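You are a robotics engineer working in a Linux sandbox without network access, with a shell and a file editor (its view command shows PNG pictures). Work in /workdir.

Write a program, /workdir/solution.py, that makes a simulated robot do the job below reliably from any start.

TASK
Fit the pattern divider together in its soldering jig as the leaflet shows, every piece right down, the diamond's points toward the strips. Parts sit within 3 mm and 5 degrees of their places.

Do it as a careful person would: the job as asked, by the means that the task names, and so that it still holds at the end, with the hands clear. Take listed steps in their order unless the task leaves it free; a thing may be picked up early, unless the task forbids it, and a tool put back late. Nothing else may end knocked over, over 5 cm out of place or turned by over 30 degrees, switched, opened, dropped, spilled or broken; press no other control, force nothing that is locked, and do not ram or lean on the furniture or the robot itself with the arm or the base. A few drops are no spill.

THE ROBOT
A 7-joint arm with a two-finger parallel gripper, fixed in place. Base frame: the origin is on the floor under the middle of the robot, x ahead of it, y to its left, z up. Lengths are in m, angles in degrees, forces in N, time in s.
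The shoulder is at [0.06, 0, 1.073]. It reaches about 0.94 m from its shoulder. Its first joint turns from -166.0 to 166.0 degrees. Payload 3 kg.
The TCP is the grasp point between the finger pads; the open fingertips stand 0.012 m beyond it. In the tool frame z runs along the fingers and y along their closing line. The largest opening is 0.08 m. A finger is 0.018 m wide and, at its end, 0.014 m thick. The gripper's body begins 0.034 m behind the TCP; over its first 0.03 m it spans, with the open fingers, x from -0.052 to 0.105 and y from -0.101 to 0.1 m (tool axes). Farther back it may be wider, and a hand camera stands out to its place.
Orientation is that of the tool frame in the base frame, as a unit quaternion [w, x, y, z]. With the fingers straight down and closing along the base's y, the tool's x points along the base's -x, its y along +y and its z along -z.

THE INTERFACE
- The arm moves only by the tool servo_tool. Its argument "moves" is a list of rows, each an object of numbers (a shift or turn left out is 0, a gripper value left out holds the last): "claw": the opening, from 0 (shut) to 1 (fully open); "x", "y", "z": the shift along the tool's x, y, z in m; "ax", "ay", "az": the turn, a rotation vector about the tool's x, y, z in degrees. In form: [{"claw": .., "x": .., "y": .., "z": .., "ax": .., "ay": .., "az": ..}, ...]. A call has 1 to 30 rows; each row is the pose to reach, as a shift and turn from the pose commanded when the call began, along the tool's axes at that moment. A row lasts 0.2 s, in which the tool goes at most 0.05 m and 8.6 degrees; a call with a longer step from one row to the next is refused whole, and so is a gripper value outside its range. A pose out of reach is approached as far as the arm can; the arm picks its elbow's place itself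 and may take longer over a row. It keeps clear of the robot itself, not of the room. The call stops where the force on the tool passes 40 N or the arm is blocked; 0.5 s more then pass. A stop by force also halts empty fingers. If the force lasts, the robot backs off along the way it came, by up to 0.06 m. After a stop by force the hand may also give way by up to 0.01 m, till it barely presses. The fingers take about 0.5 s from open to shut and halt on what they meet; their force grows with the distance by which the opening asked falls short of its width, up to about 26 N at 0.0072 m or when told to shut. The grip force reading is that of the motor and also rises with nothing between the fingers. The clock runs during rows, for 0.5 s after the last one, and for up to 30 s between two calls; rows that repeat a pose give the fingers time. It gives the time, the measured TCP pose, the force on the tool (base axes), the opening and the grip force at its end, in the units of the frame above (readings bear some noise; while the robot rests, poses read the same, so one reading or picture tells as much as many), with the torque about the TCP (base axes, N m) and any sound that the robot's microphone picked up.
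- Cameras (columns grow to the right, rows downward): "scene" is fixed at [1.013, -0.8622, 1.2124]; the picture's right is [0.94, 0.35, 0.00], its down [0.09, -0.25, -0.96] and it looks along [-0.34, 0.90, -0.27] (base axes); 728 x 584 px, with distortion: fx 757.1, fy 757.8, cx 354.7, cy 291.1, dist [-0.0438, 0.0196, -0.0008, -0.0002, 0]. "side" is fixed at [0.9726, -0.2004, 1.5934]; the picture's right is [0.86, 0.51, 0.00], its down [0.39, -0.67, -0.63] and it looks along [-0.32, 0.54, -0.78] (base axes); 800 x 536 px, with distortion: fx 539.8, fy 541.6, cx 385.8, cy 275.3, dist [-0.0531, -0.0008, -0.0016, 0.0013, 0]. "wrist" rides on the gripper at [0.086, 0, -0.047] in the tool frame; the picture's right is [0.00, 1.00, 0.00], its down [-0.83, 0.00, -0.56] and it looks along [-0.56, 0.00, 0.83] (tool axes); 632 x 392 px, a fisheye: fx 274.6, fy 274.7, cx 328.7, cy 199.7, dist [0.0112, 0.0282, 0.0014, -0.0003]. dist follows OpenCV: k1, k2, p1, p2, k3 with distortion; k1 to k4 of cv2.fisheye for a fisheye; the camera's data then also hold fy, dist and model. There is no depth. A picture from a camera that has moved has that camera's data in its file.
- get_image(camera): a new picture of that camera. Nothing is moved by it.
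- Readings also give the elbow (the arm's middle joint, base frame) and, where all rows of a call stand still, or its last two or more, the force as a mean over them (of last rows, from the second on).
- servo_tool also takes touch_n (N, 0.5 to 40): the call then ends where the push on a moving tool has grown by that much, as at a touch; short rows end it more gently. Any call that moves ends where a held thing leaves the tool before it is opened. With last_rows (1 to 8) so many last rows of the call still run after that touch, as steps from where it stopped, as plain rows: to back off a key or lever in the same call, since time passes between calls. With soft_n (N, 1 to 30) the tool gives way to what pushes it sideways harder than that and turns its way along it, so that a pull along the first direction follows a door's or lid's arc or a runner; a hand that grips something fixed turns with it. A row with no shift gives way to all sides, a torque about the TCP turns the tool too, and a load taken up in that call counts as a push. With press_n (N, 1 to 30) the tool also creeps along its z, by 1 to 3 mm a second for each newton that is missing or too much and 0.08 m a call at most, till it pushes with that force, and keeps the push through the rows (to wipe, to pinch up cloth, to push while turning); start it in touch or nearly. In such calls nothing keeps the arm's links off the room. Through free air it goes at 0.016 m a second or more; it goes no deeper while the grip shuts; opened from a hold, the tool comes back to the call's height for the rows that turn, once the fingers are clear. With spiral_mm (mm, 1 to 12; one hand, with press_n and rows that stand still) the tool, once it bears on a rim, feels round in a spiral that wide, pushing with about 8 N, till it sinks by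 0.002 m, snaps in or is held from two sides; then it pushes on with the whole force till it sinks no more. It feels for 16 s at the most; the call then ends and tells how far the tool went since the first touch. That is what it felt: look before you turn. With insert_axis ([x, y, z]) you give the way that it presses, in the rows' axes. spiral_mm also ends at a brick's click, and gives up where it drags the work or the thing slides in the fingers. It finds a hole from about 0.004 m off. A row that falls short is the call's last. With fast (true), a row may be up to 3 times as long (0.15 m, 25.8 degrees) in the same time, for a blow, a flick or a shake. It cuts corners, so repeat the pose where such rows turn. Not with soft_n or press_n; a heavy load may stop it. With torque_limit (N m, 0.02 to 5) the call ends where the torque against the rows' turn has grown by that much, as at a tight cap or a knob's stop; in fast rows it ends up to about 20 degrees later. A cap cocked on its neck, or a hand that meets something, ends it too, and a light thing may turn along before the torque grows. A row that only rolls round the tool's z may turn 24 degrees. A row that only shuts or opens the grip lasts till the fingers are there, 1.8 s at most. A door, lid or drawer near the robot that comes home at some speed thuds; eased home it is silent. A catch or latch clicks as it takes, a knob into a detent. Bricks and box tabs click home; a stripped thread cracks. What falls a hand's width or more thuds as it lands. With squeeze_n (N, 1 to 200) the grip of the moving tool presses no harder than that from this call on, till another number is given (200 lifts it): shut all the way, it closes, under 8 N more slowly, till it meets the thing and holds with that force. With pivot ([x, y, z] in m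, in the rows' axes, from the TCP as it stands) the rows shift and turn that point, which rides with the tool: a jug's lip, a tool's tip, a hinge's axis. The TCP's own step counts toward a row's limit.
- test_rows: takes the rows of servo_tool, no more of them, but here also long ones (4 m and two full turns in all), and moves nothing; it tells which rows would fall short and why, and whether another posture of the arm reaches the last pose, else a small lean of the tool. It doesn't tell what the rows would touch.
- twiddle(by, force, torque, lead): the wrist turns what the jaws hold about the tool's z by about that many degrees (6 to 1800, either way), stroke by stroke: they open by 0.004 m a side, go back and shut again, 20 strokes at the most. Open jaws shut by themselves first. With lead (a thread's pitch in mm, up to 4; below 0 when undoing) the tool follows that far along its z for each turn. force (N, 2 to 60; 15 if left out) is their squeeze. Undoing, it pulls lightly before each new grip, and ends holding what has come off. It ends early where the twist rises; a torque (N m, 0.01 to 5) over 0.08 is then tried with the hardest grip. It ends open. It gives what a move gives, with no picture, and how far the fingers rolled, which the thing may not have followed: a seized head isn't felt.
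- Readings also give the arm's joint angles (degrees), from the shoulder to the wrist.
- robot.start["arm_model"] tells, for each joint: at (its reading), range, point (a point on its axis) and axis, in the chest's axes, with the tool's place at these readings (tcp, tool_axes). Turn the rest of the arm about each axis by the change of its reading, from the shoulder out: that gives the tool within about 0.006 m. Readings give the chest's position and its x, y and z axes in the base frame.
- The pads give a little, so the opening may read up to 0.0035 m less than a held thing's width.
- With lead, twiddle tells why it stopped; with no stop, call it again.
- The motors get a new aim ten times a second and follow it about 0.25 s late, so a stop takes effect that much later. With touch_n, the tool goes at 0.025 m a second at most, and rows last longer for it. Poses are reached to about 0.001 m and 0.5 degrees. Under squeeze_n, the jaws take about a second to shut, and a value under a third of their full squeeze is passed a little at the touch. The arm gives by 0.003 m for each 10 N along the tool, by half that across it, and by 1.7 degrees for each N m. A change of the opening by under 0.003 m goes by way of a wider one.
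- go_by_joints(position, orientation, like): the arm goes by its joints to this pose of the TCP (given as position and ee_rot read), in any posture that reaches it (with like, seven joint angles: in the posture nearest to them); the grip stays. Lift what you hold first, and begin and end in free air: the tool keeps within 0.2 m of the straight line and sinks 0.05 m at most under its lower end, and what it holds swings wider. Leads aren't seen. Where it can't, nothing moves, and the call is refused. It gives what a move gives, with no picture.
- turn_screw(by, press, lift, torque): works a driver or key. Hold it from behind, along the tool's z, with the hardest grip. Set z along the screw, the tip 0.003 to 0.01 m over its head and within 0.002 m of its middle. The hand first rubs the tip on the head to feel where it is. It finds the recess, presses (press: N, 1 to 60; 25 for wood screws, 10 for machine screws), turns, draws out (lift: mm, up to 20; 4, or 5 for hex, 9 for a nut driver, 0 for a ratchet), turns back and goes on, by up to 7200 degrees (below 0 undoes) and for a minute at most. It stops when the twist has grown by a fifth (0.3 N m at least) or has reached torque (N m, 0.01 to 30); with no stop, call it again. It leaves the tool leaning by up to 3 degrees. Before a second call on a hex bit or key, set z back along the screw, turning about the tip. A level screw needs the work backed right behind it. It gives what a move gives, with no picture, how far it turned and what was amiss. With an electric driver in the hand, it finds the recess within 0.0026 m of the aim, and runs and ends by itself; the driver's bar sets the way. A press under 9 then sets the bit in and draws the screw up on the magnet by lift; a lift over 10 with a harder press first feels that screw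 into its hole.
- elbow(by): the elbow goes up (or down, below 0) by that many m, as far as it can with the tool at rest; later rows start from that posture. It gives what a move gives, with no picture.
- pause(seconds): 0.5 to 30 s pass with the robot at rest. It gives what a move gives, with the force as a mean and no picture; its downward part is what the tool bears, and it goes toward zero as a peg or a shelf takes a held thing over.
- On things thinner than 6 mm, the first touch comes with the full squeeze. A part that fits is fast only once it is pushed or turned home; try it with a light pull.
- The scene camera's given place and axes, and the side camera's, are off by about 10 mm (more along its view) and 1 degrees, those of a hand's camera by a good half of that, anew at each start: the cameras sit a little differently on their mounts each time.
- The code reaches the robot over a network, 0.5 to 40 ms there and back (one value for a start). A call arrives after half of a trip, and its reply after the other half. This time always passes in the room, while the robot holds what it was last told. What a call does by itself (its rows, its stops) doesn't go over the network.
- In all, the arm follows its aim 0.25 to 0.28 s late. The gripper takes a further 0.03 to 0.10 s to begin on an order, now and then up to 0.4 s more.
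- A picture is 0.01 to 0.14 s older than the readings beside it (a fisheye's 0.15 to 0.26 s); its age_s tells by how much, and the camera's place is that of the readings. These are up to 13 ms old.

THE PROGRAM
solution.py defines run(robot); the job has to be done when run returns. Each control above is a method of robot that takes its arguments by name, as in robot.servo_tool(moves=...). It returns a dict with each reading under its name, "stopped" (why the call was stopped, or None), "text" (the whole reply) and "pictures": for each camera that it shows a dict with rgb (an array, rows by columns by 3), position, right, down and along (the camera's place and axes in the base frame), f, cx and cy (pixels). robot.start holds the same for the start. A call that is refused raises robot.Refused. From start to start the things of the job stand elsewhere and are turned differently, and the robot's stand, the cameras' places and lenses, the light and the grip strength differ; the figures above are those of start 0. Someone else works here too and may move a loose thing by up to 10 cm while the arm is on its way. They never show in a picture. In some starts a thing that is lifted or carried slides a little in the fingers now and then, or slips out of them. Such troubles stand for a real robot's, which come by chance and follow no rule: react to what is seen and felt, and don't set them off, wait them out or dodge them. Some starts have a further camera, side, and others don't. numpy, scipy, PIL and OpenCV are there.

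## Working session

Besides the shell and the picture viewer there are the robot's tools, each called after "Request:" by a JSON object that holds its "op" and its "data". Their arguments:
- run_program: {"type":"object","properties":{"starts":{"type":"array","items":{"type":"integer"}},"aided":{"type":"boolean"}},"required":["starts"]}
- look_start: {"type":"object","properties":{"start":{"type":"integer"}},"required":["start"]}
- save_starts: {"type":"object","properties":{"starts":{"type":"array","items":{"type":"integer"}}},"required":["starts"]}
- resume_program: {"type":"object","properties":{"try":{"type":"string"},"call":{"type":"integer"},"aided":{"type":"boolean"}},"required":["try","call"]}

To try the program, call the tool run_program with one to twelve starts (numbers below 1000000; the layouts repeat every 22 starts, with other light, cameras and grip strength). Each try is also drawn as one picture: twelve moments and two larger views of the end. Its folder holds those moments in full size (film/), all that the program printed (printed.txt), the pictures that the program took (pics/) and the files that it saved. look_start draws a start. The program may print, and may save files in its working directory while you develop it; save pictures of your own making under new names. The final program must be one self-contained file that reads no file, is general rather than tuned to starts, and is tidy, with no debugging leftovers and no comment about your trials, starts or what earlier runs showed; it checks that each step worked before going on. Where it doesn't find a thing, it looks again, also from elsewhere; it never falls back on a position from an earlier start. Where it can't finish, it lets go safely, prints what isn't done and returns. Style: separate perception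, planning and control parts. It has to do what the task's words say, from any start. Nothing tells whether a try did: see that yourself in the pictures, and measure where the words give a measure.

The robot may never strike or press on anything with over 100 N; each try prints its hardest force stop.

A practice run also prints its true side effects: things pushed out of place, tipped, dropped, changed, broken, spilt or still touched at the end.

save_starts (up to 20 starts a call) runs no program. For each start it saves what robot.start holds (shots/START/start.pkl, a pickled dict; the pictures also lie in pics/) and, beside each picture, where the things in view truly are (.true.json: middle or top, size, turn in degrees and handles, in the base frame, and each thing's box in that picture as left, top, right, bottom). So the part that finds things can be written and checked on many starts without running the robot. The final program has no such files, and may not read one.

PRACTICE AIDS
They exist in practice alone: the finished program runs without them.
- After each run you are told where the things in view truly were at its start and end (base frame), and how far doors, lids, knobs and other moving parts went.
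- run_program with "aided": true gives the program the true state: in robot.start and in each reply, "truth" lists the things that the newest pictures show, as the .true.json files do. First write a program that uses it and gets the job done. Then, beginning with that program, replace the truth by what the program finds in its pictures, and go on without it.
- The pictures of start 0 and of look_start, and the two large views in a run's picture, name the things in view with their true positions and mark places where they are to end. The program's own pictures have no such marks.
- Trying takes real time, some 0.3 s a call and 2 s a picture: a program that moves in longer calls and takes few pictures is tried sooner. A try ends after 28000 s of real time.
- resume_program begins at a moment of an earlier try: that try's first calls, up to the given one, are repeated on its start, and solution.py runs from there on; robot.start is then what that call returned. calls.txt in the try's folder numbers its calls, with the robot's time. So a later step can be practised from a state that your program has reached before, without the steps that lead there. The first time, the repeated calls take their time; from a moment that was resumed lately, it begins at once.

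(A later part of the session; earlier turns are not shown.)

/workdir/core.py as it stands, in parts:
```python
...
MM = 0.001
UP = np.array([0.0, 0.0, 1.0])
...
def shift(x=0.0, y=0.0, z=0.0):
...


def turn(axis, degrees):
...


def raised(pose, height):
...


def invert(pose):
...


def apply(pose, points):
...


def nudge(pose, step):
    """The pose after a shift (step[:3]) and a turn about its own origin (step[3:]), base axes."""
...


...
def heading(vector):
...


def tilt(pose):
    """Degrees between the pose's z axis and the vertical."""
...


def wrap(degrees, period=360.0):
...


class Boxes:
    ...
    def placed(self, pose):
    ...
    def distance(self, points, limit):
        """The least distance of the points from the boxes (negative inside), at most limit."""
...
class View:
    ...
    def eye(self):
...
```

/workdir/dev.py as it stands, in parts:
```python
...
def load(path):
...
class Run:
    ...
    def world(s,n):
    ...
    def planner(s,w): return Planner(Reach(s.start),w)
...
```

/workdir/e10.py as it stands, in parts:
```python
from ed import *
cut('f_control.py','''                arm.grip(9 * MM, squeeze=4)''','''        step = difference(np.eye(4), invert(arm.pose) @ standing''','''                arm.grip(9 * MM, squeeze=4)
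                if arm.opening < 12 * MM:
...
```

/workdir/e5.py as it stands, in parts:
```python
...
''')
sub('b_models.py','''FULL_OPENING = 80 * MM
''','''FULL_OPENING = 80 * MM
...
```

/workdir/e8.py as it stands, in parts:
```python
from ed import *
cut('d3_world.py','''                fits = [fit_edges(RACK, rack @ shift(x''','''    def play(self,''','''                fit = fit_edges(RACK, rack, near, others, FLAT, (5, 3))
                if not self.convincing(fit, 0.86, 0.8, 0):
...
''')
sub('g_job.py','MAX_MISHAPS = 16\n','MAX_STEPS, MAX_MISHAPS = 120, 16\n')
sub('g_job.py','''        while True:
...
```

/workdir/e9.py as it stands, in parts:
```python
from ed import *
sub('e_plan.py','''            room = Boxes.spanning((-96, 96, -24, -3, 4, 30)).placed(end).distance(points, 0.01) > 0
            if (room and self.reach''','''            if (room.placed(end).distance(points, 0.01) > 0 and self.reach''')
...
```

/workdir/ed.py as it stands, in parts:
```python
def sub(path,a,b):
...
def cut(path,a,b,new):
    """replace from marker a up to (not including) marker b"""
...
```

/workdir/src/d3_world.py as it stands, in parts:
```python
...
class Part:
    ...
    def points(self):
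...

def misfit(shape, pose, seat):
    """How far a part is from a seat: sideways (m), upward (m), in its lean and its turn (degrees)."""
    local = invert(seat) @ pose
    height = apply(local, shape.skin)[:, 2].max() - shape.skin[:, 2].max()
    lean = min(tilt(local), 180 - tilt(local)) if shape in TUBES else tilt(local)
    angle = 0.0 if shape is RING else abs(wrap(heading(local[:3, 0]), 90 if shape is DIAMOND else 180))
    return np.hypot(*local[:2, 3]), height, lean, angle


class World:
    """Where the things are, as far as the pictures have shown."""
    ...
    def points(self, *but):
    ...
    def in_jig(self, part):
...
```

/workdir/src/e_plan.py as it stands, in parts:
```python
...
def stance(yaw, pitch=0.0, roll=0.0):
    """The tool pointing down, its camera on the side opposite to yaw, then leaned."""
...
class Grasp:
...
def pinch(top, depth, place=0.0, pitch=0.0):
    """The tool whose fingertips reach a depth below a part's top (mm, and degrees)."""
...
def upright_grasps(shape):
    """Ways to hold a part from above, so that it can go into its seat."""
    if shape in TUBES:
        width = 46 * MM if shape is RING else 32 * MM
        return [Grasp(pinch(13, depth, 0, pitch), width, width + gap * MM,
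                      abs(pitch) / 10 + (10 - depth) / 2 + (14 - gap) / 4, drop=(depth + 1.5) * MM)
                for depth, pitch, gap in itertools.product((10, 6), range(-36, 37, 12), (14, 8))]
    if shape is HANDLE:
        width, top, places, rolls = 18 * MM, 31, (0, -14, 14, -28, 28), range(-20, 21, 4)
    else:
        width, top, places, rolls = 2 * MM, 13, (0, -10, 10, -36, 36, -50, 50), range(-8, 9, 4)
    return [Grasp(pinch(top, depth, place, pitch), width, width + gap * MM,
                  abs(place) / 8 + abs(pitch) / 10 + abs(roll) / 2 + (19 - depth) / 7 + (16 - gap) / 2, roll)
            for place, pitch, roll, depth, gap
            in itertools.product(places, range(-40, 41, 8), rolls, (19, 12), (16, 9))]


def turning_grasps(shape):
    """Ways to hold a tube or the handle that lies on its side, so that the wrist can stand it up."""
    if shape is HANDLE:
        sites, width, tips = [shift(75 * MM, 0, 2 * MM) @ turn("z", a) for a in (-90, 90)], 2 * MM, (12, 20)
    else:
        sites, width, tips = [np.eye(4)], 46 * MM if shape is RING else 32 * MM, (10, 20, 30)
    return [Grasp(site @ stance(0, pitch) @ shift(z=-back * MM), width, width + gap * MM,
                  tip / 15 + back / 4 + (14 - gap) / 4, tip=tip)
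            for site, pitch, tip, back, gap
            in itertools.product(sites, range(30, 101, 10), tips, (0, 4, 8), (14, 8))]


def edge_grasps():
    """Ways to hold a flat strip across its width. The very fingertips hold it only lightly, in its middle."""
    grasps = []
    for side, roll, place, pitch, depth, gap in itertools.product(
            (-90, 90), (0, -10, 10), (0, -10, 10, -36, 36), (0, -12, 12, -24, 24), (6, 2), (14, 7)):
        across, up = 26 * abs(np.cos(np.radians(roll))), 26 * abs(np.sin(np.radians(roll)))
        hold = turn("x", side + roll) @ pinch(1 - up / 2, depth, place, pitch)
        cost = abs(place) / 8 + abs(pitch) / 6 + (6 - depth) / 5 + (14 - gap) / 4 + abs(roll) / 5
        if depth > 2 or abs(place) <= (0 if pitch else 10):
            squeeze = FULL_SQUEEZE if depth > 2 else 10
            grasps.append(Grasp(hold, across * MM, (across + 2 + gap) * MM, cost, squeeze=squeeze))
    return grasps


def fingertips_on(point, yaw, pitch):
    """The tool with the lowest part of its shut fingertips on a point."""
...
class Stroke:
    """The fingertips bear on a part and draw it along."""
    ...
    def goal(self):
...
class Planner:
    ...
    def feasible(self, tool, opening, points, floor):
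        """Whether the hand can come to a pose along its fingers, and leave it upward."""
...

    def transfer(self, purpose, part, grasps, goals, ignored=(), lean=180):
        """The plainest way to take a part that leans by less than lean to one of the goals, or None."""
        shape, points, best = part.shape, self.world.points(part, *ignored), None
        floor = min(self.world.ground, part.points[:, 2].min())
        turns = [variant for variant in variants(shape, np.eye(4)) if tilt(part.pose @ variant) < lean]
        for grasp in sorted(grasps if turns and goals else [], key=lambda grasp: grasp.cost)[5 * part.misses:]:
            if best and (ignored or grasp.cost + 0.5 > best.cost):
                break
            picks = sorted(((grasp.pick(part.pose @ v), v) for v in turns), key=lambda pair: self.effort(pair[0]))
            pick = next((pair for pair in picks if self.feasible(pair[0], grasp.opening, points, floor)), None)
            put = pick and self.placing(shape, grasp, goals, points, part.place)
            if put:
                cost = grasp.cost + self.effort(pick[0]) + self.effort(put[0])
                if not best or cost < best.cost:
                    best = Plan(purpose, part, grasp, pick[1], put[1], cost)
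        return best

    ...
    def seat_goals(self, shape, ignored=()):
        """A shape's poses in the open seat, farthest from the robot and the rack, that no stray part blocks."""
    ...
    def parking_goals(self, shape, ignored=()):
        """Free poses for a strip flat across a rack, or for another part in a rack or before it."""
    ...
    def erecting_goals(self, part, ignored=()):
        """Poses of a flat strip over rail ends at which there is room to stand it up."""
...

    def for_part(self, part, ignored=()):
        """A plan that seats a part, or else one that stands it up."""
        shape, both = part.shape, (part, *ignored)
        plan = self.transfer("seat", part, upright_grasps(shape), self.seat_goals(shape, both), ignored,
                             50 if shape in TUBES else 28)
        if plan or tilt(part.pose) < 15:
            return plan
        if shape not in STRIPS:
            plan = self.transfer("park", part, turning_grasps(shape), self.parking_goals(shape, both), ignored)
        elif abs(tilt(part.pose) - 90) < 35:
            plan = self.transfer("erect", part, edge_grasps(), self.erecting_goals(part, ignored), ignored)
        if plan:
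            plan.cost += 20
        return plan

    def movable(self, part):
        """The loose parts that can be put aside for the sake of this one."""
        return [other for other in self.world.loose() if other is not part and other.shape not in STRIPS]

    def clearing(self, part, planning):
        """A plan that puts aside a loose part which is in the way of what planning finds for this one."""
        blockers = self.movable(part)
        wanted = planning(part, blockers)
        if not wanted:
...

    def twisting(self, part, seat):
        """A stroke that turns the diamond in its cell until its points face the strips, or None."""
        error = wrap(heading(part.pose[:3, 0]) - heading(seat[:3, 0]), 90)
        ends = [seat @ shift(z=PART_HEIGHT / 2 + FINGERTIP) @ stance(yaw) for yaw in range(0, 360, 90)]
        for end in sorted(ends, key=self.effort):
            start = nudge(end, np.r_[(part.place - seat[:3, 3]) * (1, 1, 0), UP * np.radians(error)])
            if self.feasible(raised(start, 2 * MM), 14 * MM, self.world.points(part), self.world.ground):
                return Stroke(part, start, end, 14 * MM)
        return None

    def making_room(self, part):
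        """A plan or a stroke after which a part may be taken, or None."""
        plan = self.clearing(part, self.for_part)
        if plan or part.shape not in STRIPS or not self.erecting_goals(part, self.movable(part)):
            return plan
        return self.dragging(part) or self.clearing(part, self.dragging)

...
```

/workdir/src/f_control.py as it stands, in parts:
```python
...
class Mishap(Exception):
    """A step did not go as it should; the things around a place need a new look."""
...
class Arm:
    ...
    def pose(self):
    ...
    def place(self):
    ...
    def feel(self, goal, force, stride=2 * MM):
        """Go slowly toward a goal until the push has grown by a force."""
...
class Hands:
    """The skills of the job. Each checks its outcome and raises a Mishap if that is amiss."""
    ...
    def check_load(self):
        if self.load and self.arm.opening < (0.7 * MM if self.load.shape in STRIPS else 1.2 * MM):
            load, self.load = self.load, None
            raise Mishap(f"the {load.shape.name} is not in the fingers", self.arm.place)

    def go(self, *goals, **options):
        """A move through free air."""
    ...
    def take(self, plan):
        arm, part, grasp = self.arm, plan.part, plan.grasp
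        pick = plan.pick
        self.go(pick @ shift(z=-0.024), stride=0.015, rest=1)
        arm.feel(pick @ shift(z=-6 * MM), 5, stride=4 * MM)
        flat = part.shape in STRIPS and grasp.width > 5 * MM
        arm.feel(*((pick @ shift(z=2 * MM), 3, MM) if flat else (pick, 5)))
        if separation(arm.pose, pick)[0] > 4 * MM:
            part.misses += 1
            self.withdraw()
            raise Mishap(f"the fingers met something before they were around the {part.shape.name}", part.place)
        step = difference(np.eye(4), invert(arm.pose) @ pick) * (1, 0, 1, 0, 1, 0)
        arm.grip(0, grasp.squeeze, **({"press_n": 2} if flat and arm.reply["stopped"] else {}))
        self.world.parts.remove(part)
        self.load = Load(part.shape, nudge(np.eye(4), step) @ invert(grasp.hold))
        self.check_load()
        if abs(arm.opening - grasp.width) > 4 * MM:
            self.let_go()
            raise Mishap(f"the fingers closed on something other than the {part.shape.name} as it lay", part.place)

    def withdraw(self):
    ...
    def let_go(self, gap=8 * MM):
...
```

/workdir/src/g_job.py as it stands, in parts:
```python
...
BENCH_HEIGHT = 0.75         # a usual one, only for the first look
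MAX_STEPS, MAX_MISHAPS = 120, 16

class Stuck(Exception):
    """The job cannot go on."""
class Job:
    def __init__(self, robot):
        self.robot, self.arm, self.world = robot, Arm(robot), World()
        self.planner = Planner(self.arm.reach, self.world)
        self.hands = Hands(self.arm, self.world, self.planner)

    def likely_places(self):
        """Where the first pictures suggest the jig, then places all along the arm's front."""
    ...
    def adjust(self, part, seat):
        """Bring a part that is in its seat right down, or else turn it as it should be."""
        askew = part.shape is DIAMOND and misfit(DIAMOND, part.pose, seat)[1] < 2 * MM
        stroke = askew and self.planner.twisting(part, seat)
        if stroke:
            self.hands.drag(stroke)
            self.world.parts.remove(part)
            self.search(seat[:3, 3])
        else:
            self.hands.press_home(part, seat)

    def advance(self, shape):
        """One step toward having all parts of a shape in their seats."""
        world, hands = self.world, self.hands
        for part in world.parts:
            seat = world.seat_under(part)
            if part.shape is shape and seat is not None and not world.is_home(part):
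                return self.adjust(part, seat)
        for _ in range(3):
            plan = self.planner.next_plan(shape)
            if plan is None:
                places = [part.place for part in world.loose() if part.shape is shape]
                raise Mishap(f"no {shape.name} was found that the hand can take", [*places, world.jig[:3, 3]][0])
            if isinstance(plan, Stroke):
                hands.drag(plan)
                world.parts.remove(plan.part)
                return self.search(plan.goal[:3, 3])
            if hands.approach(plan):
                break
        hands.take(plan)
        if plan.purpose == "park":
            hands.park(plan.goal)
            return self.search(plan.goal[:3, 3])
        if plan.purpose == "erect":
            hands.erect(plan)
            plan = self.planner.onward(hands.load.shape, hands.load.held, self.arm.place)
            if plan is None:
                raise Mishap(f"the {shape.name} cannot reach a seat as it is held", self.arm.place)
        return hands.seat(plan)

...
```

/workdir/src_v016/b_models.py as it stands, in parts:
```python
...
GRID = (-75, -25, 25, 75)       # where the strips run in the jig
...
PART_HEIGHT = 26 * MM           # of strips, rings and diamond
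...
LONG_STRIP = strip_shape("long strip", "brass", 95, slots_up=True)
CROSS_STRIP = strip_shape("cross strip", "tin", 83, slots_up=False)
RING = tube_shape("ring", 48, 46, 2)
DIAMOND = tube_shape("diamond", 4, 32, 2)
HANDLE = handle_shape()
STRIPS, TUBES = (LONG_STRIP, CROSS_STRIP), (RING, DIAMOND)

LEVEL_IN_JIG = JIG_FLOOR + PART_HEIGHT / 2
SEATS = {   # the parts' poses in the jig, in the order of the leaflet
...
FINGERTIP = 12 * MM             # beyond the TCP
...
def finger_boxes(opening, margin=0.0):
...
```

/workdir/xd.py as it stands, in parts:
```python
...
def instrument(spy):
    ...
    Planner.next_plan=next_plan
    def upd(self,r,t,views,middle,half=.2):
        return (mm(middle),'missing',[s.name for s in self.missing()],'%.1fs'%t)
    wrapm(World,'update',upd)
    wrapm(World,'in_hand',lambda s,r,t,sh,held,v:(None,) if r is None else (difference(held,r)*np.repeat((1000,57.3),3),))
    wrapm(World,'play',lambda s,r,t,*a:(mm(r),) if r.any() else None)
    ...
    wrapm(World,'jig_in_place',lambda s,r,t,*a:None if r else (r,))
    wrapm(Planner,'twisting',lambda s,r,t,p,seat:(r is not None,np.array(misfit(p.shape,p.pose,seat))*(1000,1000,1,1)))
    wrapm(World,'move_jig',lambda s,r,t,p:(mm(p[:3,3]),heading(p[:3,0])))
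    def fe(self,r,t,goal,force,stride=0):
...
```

View /workdir/v/a.png

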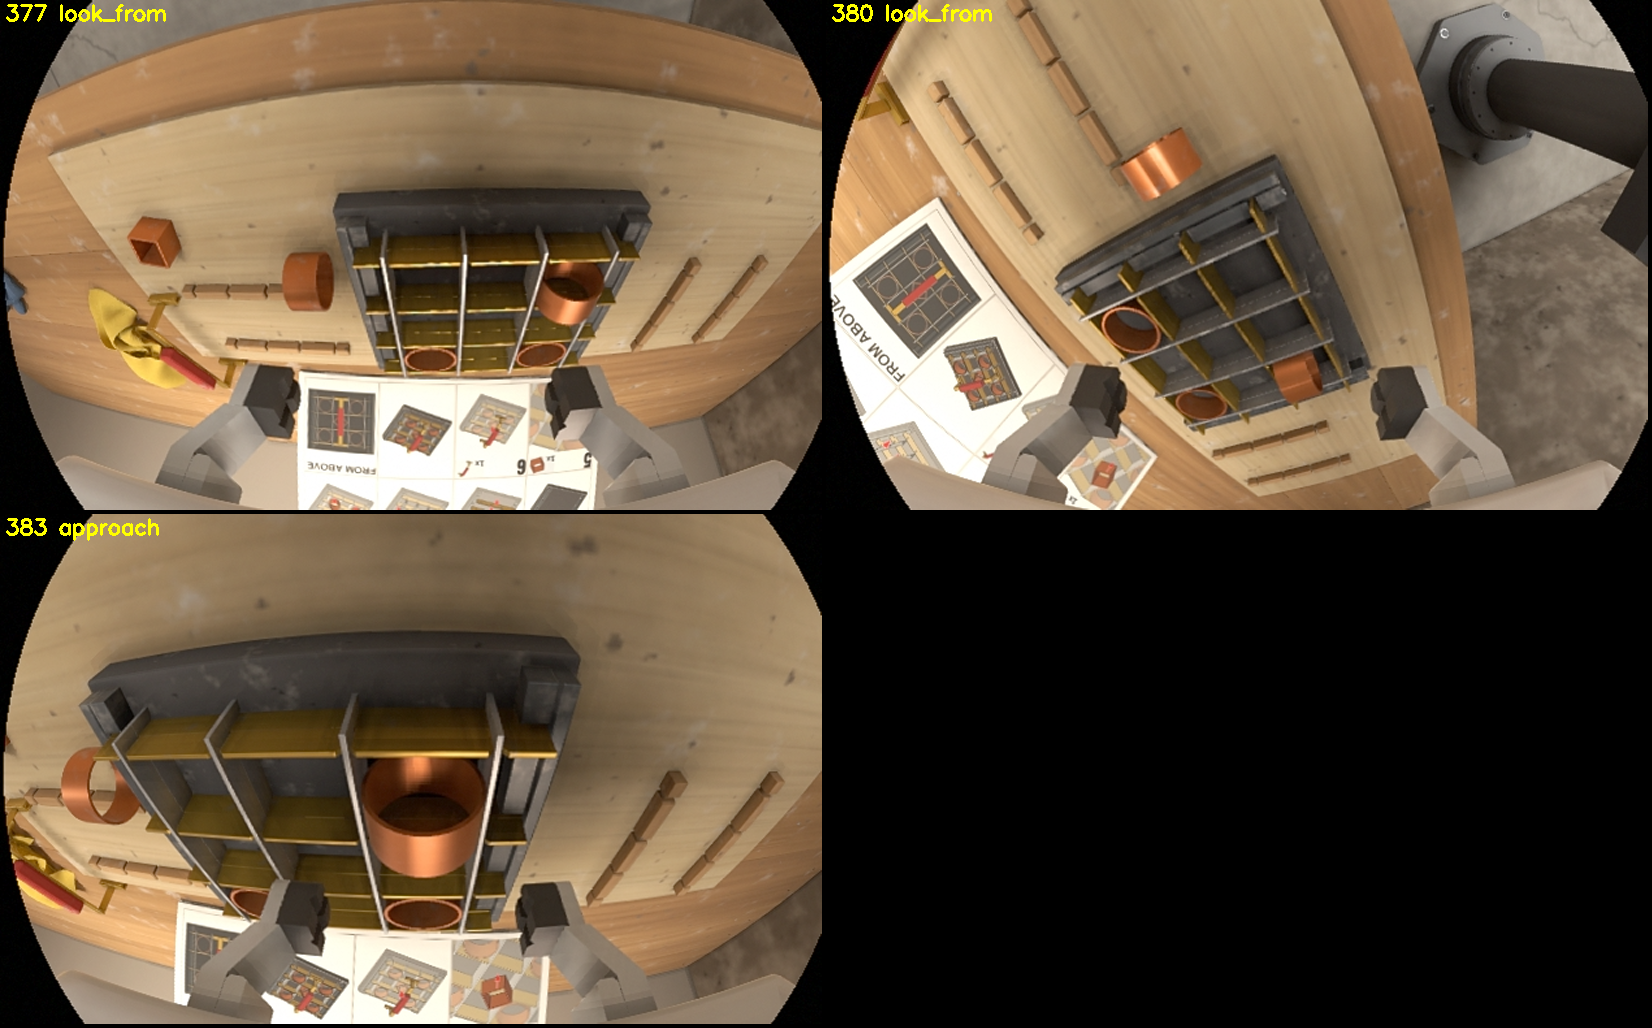

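View /workdir/v/b.png

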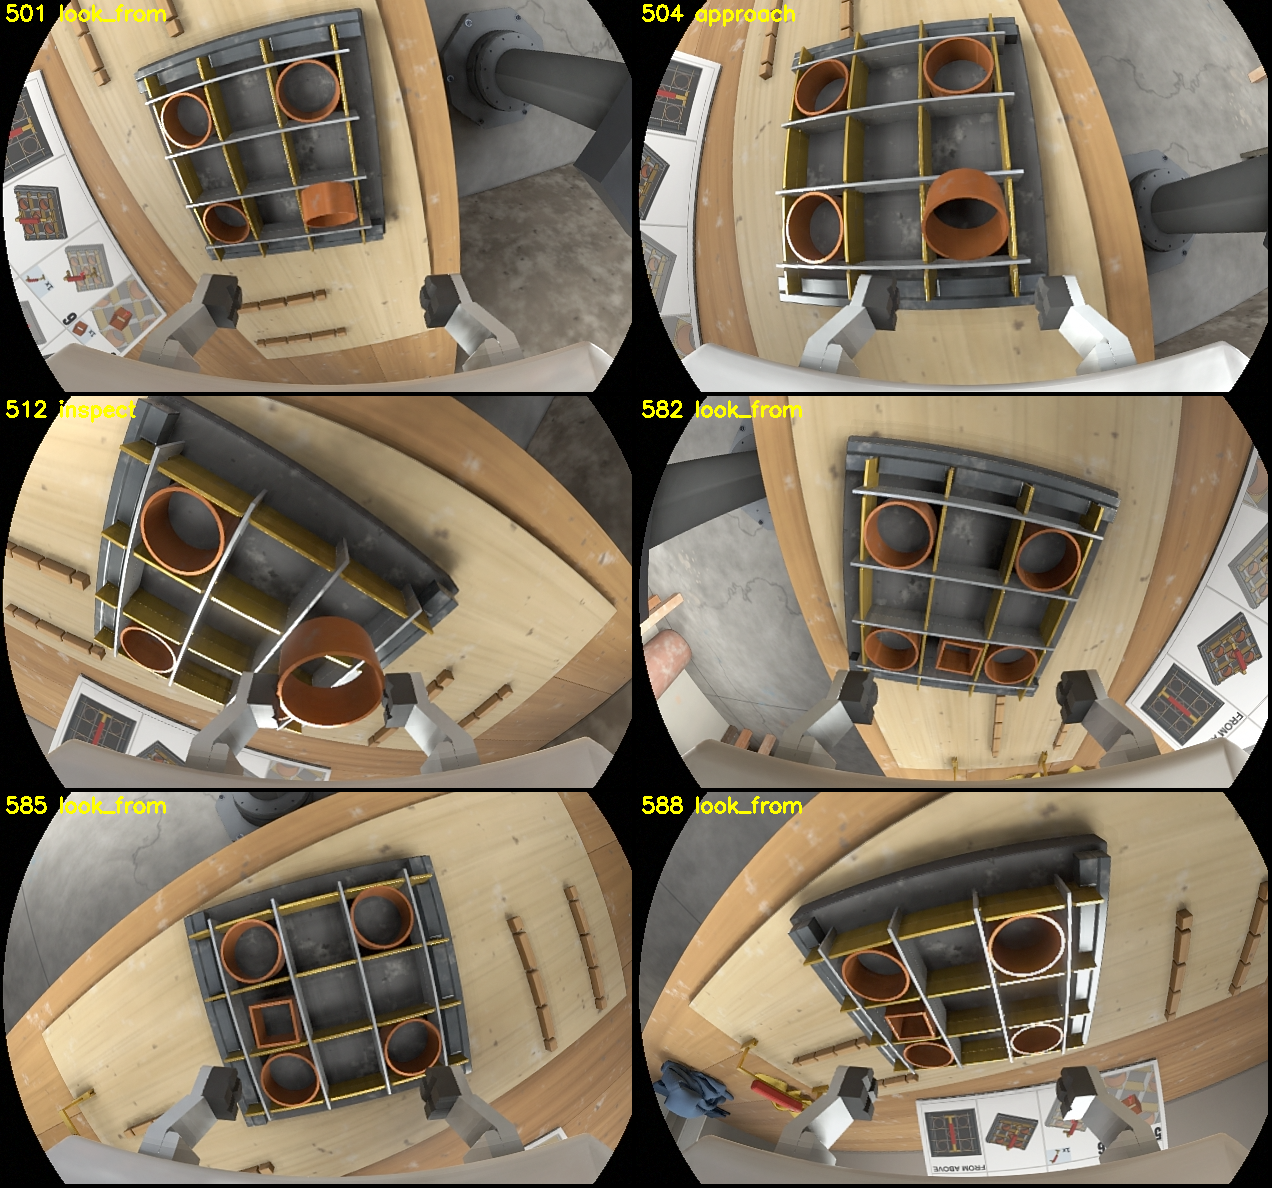

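```bash
cd /workdir && python3 - <<'E'
import glob,collections
W=collections.defaultdict(list)
for f in sorted(glob.glob('runs/01[2-8]_*/log.txt')):
    for l in open(f):
        p=l.split()
        if len(p)>3 and p[1]=='next_plan': nm=p[2]+' '+p[3]
        if len(p)>3 and p[1]=='take' and p[2]=='w': W[nm].append(float(p[3]))
for k,v in W.items(): print(k,len(v),min(v),max(v),sorted(v)[-5:])
E
cat > e11.py <<'E'
from ed import *
cut('e_plan.py','''def turning_grasps(shape):''','''def edge_grasps():''','''def turning_grasps(shape):
    """Ways to hold a tube or the handle that lies on its side, so that the wrist can stand it up."""
    if shape is HANDLE:
        sites, width, tips = [shift(75 * MM, 0, 2 * MM) @ turn("z", a) for a in (-90, 90)], 2 * MM, (12, 20)
    else:
        sites, width, tips = [np.eye(4)], TUBE_WIDTH[shape], (10, 20, 30)
    backs = {HANDLE: (0, 4, 8), RING: (0, 8, 17), DIAMOND: (0, 8, 16, 23)}[shape]
    return [Grasp(site @ stance(0, pitch) @ shift(z=-back * MM), width, width + gap * MM,
                  tip / 15 + back / 4 + (14 - gap) / 4, tip=tip)
            for site, pitch, tip, back, gap
            in itertools.product(sites, range(30, 101, 10), tips, backs, (14, 8))]


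def end_grasps(shape):
    """Ways to hold a tube that lies on its side by its two ends."""
    return [Grasp(turn("x", 90) @ pinch(TUBE_WIDTH[shape] / 2 / MM, depth, 0, pitch), PART_HEIGHT,
                  PART_HEIGHT + gap * MM, abs(pitch) / 10 + (15 - depth) / 5 + (14 - gap) / 4)
            for depth, pitch, gap in itertools.product((15, 10, 5), (0, -20, 20), (14, 7))]


def wall_grasps():
    """Ways to hold the diamond by one wall, with a finger inside it."""
    return [Grasp(shift(y=(15 - inward) * MM) @ pinch(13, 10), 2 * MM, 6 * MM, inward)
            for inward in (0.8, 1.0, 1.2, 1.4)]


''')
sub('e_plan.py','''        width = 46 * MM if shape is RING else 32 * MM
        return''','''        width = TUBE_WIDTH[shape]
        return''')
sub('b_models.py','''STRIPS, TUBES = (LONG_STRIP, CROSS_STRIP), (RING, DIAMOND)
''','''STRIPS, TUBES = (LONG_STRIP, CROSS_STRIP), (RING, DIAMOND)
TUBE_WIDTH = {RING: 46 * MM, DIAMOND: 32 * MM}
''')
sub('e_plan.py','''    def transfer(self, purpose''','''    def graspable(self, tool, grasp, points, floor):
        """Whether the hand can come to a pose, and close there on nothing but its part."""
        return (self.feasible(tool, grasp.opening, points, floor)
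                and finger_boxes(grasp.width).placed(tool).distance(points, 0.01) > -0.5 * MM)

    def transfer(self, purpose''')
sub('e_plan.py','''        for grasp in sorted(grasps if turns and goals else [], key=lambda grasp: grasp.cost)[5 * part.misses:]:
''','''        grasps = sorted(grasps, key=lambda grasp: grasp.cost)[min(5 * part.misses, len(grasps) // 2):]
        for grasp in grasps if turns and goals else ():
''')
sub('e_plan.py','''self.feasible(pair[0], grasp.opening, points, floor)), None)''','''self.graspable(pair[0], grasp, points, floor)), None)''')
cut('e_plan.py','''    def for_part(self''','''    def movable(self''','''    def for_part(self, part, ignored=()):
        """A plan that seats a part, or else one that stands it up or takes it out of a cramped place."""
        shape, both = part.shape, (part, *ignored)
        plan = self.transfer("seat", part, upright_grasps(shape), self.seat_goals(shape, both), ignored,
                             50 if shape in TUBES else 28)
        if plan:
            return plan
        if shape in STRIPS:
            if abs(tilt(part.pose) - 90) < 35:
                plan = self.transfer("erect", part, edge_grasps(), self.erecting_goals(part, ignored), ignored)
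        elif lean_of(shape, part.pose) > 15:
            goals = self.parking_goals(shape, both)
            plan = self.transfer("park", part, turning_grasps(shape), goals, ignored)
            if shape in TUBES and not plan:
                lying = shift(z=(TUBE_WIDTH[shape] - PART_HEIGHT) / 2) @ turn("x", -90)
                plan = self.transfer("park", part, end_grasps(shape), [goal @ lying for goal in goals], ignored)
        elif shape is DIAMOND and self.world.in_jig(part):
            plan = self.transfer("park", part, wall_grasps(), self.parking_goals(shape, both), ignored, 15)
        if plan:
            plan.cost += 20
        return plan

''')
cut('e_plan.py','''    def twisting(self''','''    def making_room(self''','''    def steering(self, part, goal):
        """A stroke that bears on the diamond in a cell and slides and turns it to a pose, or None."""
        error = wrap(heading(part.pose[:3, 0]) - heading(goal[:3, 0]), 90)
        ends = [goal @ shift(z=PART_HEIGHT / 2 + FINGERTIP) @ stance(yaw) for yaw in range(0, 360, 90)]
        for end in sorted(ends, key=self.effort):
            start = nudge(end, np.r_[(part.place - goal[:3, 3]) * (1, 1, 0), UP * np.radians(error)])
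            if self.feasible(raised(start, 2 * MM), 6 * MM, self.world.points(part), self.world.ground):
                return Stroke(part, start, end, 6 * MM)
        return None

    def shoving(self, part):
        """A stroke that sets the diamond against one side of a wrong cell, to leave room for a finger."""
        x, y, z = apply(invert(self.world.jig), part.place)
        if max(abs(x), abs(y)) > GRID[3] * MM or abs(z - LEVEL_IN_JIG) > 2 * MM:
            return None
        cell = self.world.jig @ shift(*np.round(np.array([x, y]) / 0.05) * 0.05, LEVEL_IN_JIG)
        sides = [cell @ turn("z", yaw) @ shift(10 * MM) for yaw in range(0, 360, 90)]
        return self.steering(part, min(sides, key=lambda side: np.linalg.norm(side[:3, 3] - part.place)))

''')
sub('e_plan.py','''        plan = self.clearing(part, self.for_part)
        if plan or part.shape''','''        plan = self.clearing(part, self.for_part) or (self.shoving(part) if part.shape is DIAMOND else None)
        if plan or part.shape''')
sub('g_job.py','self.planner.twisting(part, seat)','self.planner.steering(part, seat)')
sub('xd.py',"'twisting'","'steering'")
sub('d3_world.py','''def misfit(shape''','''def lean_of(shape, pose):
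    """Degrees by which a shape is off upright; a tube stands on either end."""
    return min(tilt(pose), 180 - tilt(pose)) if shape in TUBES else tilt(pose)


def misfit(shape''')
sub('d3_world.py','''    lean = min(tilt(local), 180 - tilt(local)) if shape in TUBES else tilt(local)
''','')
sub('d3_world.py','height, lean, angle\n\n\nclass World','height, lean_of(shape, local), angle\n\n\nclass World')
sub('f_control.py','''        if self.load and self.arm.opening < (0.7 * MM if self.load.shape in STRIPS else 1.2 * MM):''','''        if self.load and self.arm.opening < 0.6 * MM:''')
sub('f_control.py','''        if abs(arm.opening - grasp.width) > 4 * MM:
            self.let_go()
            raise Mishap(f"the fingers closed on something other than the {part.shape.name} as it lay", part.place)
''','''        if not -4 * MM < arm.opening - grasp.width < 2.2 * MM or self.world.in_jig(part) and self.caught():
            self.let_go()
            part.misses += 1
            self.world.parts.append(part)
            raise Mishap(f"the fingers closed on something other than the {part.shape.name} as it lay", part.place)

    def caught(self):
        """Whether a small lift meets with more than a part's weight. If so, the lift is undone."""
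        start = self.arm.pose
        self.go(raised(start, 5 * MM), stride=2 * MM, rest=3)
        heavy = self.arm.reply["ft_force"][2] < -2.5
        if heavy:
            self.arm.feel(start, 8)
        return heavy
''')
sub('g_job.py','''            if plan is None:
                places =''','''            self.dead_ends = 0 if plan else self.dead_ends + 1
            if self.dead_ends > MAX_DEAD_ENDS:
                raise Stuck(f"there is no way to take a {shape.name} to its seat")
            if plan is None:
                places =''')
sub('g_job.py','''        self.hands = Hands(self.arm, self.world, self.planner)
''','''        self.hands = Hands(self.arm, self.world, self.planner)
        self.dead_ends = 0      # how often in a row no next step was found
''')
sub('g_job.py','MAX_STEPS, MAX_MISHAPS = 120, 16','MAX_STEPS, MAX_MISHAPS, MAX_DEAD_ENDS = 90, 18, 4')
E
python3 e11.py && ./build.sh && python3 t29.py 018_start13 300 340 380 && python3 t29.py 018_start12 419 479 501 591 && python3 t29.py 016_start10 112 437 && python3 t29.py 016_start7 188 && python3 t29.py 018_start13 179
python3 - <<'E'
from dev import *
import glob
w=[]
for p in sorted(glob.glob('runs/01[678]_*')):
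    R=Run(p[5:]); w+=[(round(o['grip_width']*1000,1)) for lab,n,k,o in R.log if 'grip_width' in o and o['grip_width']<.0012]
import collections; print(sorted(collections.Counter(w).items()))
E
```

```text
seat long 69 1.4 2.2 [2.0, 2.0, 2.0, 2.0, 2.2]
seat cross 63 1.1 45.4 [1.8, 1.9, 1.9, 2.1, 45.4]
seat ring 57 43.6 48.5 [45.3, 45.4, 45.5, 48.0, 48.5]
seat diamond 14 31.4 31.9 [31.6, 31.7, 31.7, 31.9, 31.9]
seat handle 10 17.7 18.0 [17.8, 17.8, 18.0, 18.0, 18.0]
erect cross 16 25.0 25.8 [25.4, 25.5, 25.7, 25.8, 25.8]
park ring 7 44.6 49.9 [45.1, 45.4, 45.5, 47.2, 49.9]
erect long 8 25.3 25.7 [25.3, 25.5, 25.6, 25.6, 25.7]
300 ('seat', 'ring', array([391.2, 431.9, 762.1]), array([679.1, 422.7, 782.2]), np.float64(0.1), array([ 0.,  0., 15.]), 0, -23) 3.3
340 ('seat', 'ring', array([313.5, 556.3, 762.5]), array([608.5, 493.5, 782.2]), np.float64(0.1), array([ 0.,  0., 15.]), 0, -24) 3.5
380 ('park', 'ring', array([541.6, 428. , 791.3]), array([410.6, 498.2, 771.7]), np.float64(28.6), array([16.7,  0. ,  3. ]), 9, -4) 5.6
419 ('seat', 'ring', array([607.2, 320.7, 808.1]), array([596. , 462.5, 782. ]), np.float64(0.1), array([ 0.,  0., 15.]), 0, -30) 0.0
479 ('seat', 'ring', array([547.8, 391.3, 807.6]), array([516. , 402.5, 782. ]), np.float64(0.1), array([ 0.,  0., 15.]), 0, -36) 0.0
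501 ('seat', 'ring', array([518.9, 401.4, 793.5]), array([516. , 402.5, 782. ]), np.float64(6.4), array([ 0. ,  0. , 20.6]), 53, -63) 0.9
591 stroke [605.1 364.4 781.9] [605.1 364.4 807. ] [5.6 0.1 0. ] 0 0.5
112 ('seat', 'long strip', array([353.4, 592.4, 762.1]), array([556.1, 441.4, 782.1]), np.float64(0.9), array([0., 0., 6.]), 1, -71) 0.5
437 ('erect', 'long strip', array([414.5, 581.3, 761.7]), array([346.8, 585.2, 760.6]), np.float64(27.0), array([-10. ,   8.6,  -1.5]), 8, -89) 0.5
188 ('erect', 'cross strip', array([641.1, 355.2, 796.4]), array([379.6, 550.4, 760.4]), np.float64(24.2), array([  0. , -12.6,   0. ]), 12, -13) 0.2
179 ('erect', 'cross strip', array([627. , 420.3, 796.2]), array([416.6, 584.4, 760.7]), np.float64(21.2), array([ 0., -7.,  0.]), 1, -8) 0.2
[(0.0, 187), (0.1, 69), (0.2, 15), (0.3, 14), (0.4, 16), (1.0, 9), (1.1, 2)]
```

```bash
cd /workdir && ls && wc -l src/*.py && cat build.sh
```

```text
H.pkl
ba.py
build.sh
cal007.pkl
core.py
dev.py
dump.py
e1.py
e10.py
e11.py
e2.py
e3.py
e4.py
e5.py
e6.py
e7.py
e8.py
e9.py
ed.py
h0.npy
lg.sh
lib0.py
m.py
meas.py
mkres.py
o1.txt
o2.txt
p.out
pics
runs
s0.pkl
shots
solution.py
src
src_v013
src_v016
start0
t1.py
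t10.py
t11.py
t12.py
t13.py
t14.py
t15.py
t16.py
t17.py
t18.py
t19.py
t2.py
t20.py
t21.py
t22.py
t23.py
t24.py
t25.py
t26.py
t27.py
t28.py
t29.py
t3.py
t30.py
t31.py
t32.py
t33.py
t34.py
t4.py
t5.py
t6.py
t7.py
t8.py
t9.py
v
x1.py
x2.py
x3.py
xd.py
xe.py
xh.py
xi.py
xr.py
   164 src/a_geom.py
   192 src/b_models.py
   205 src/c_percep.py
    94 src/d1_fit.py
   265 src/d2_find.py
   248 src/d3_world.py
   497 src/e_plan.py
   335 src/f_control.py
   200 src/g_job.py
  2200 total
#!/bin/bash
cd /workdir; cat src/[a-z]*_*.py > core.py
if [ "$1" = final ]; then cp core.py solution.py; elif [ -n "$1" ]; then cat core.py "$@" > solution.py; fi
```

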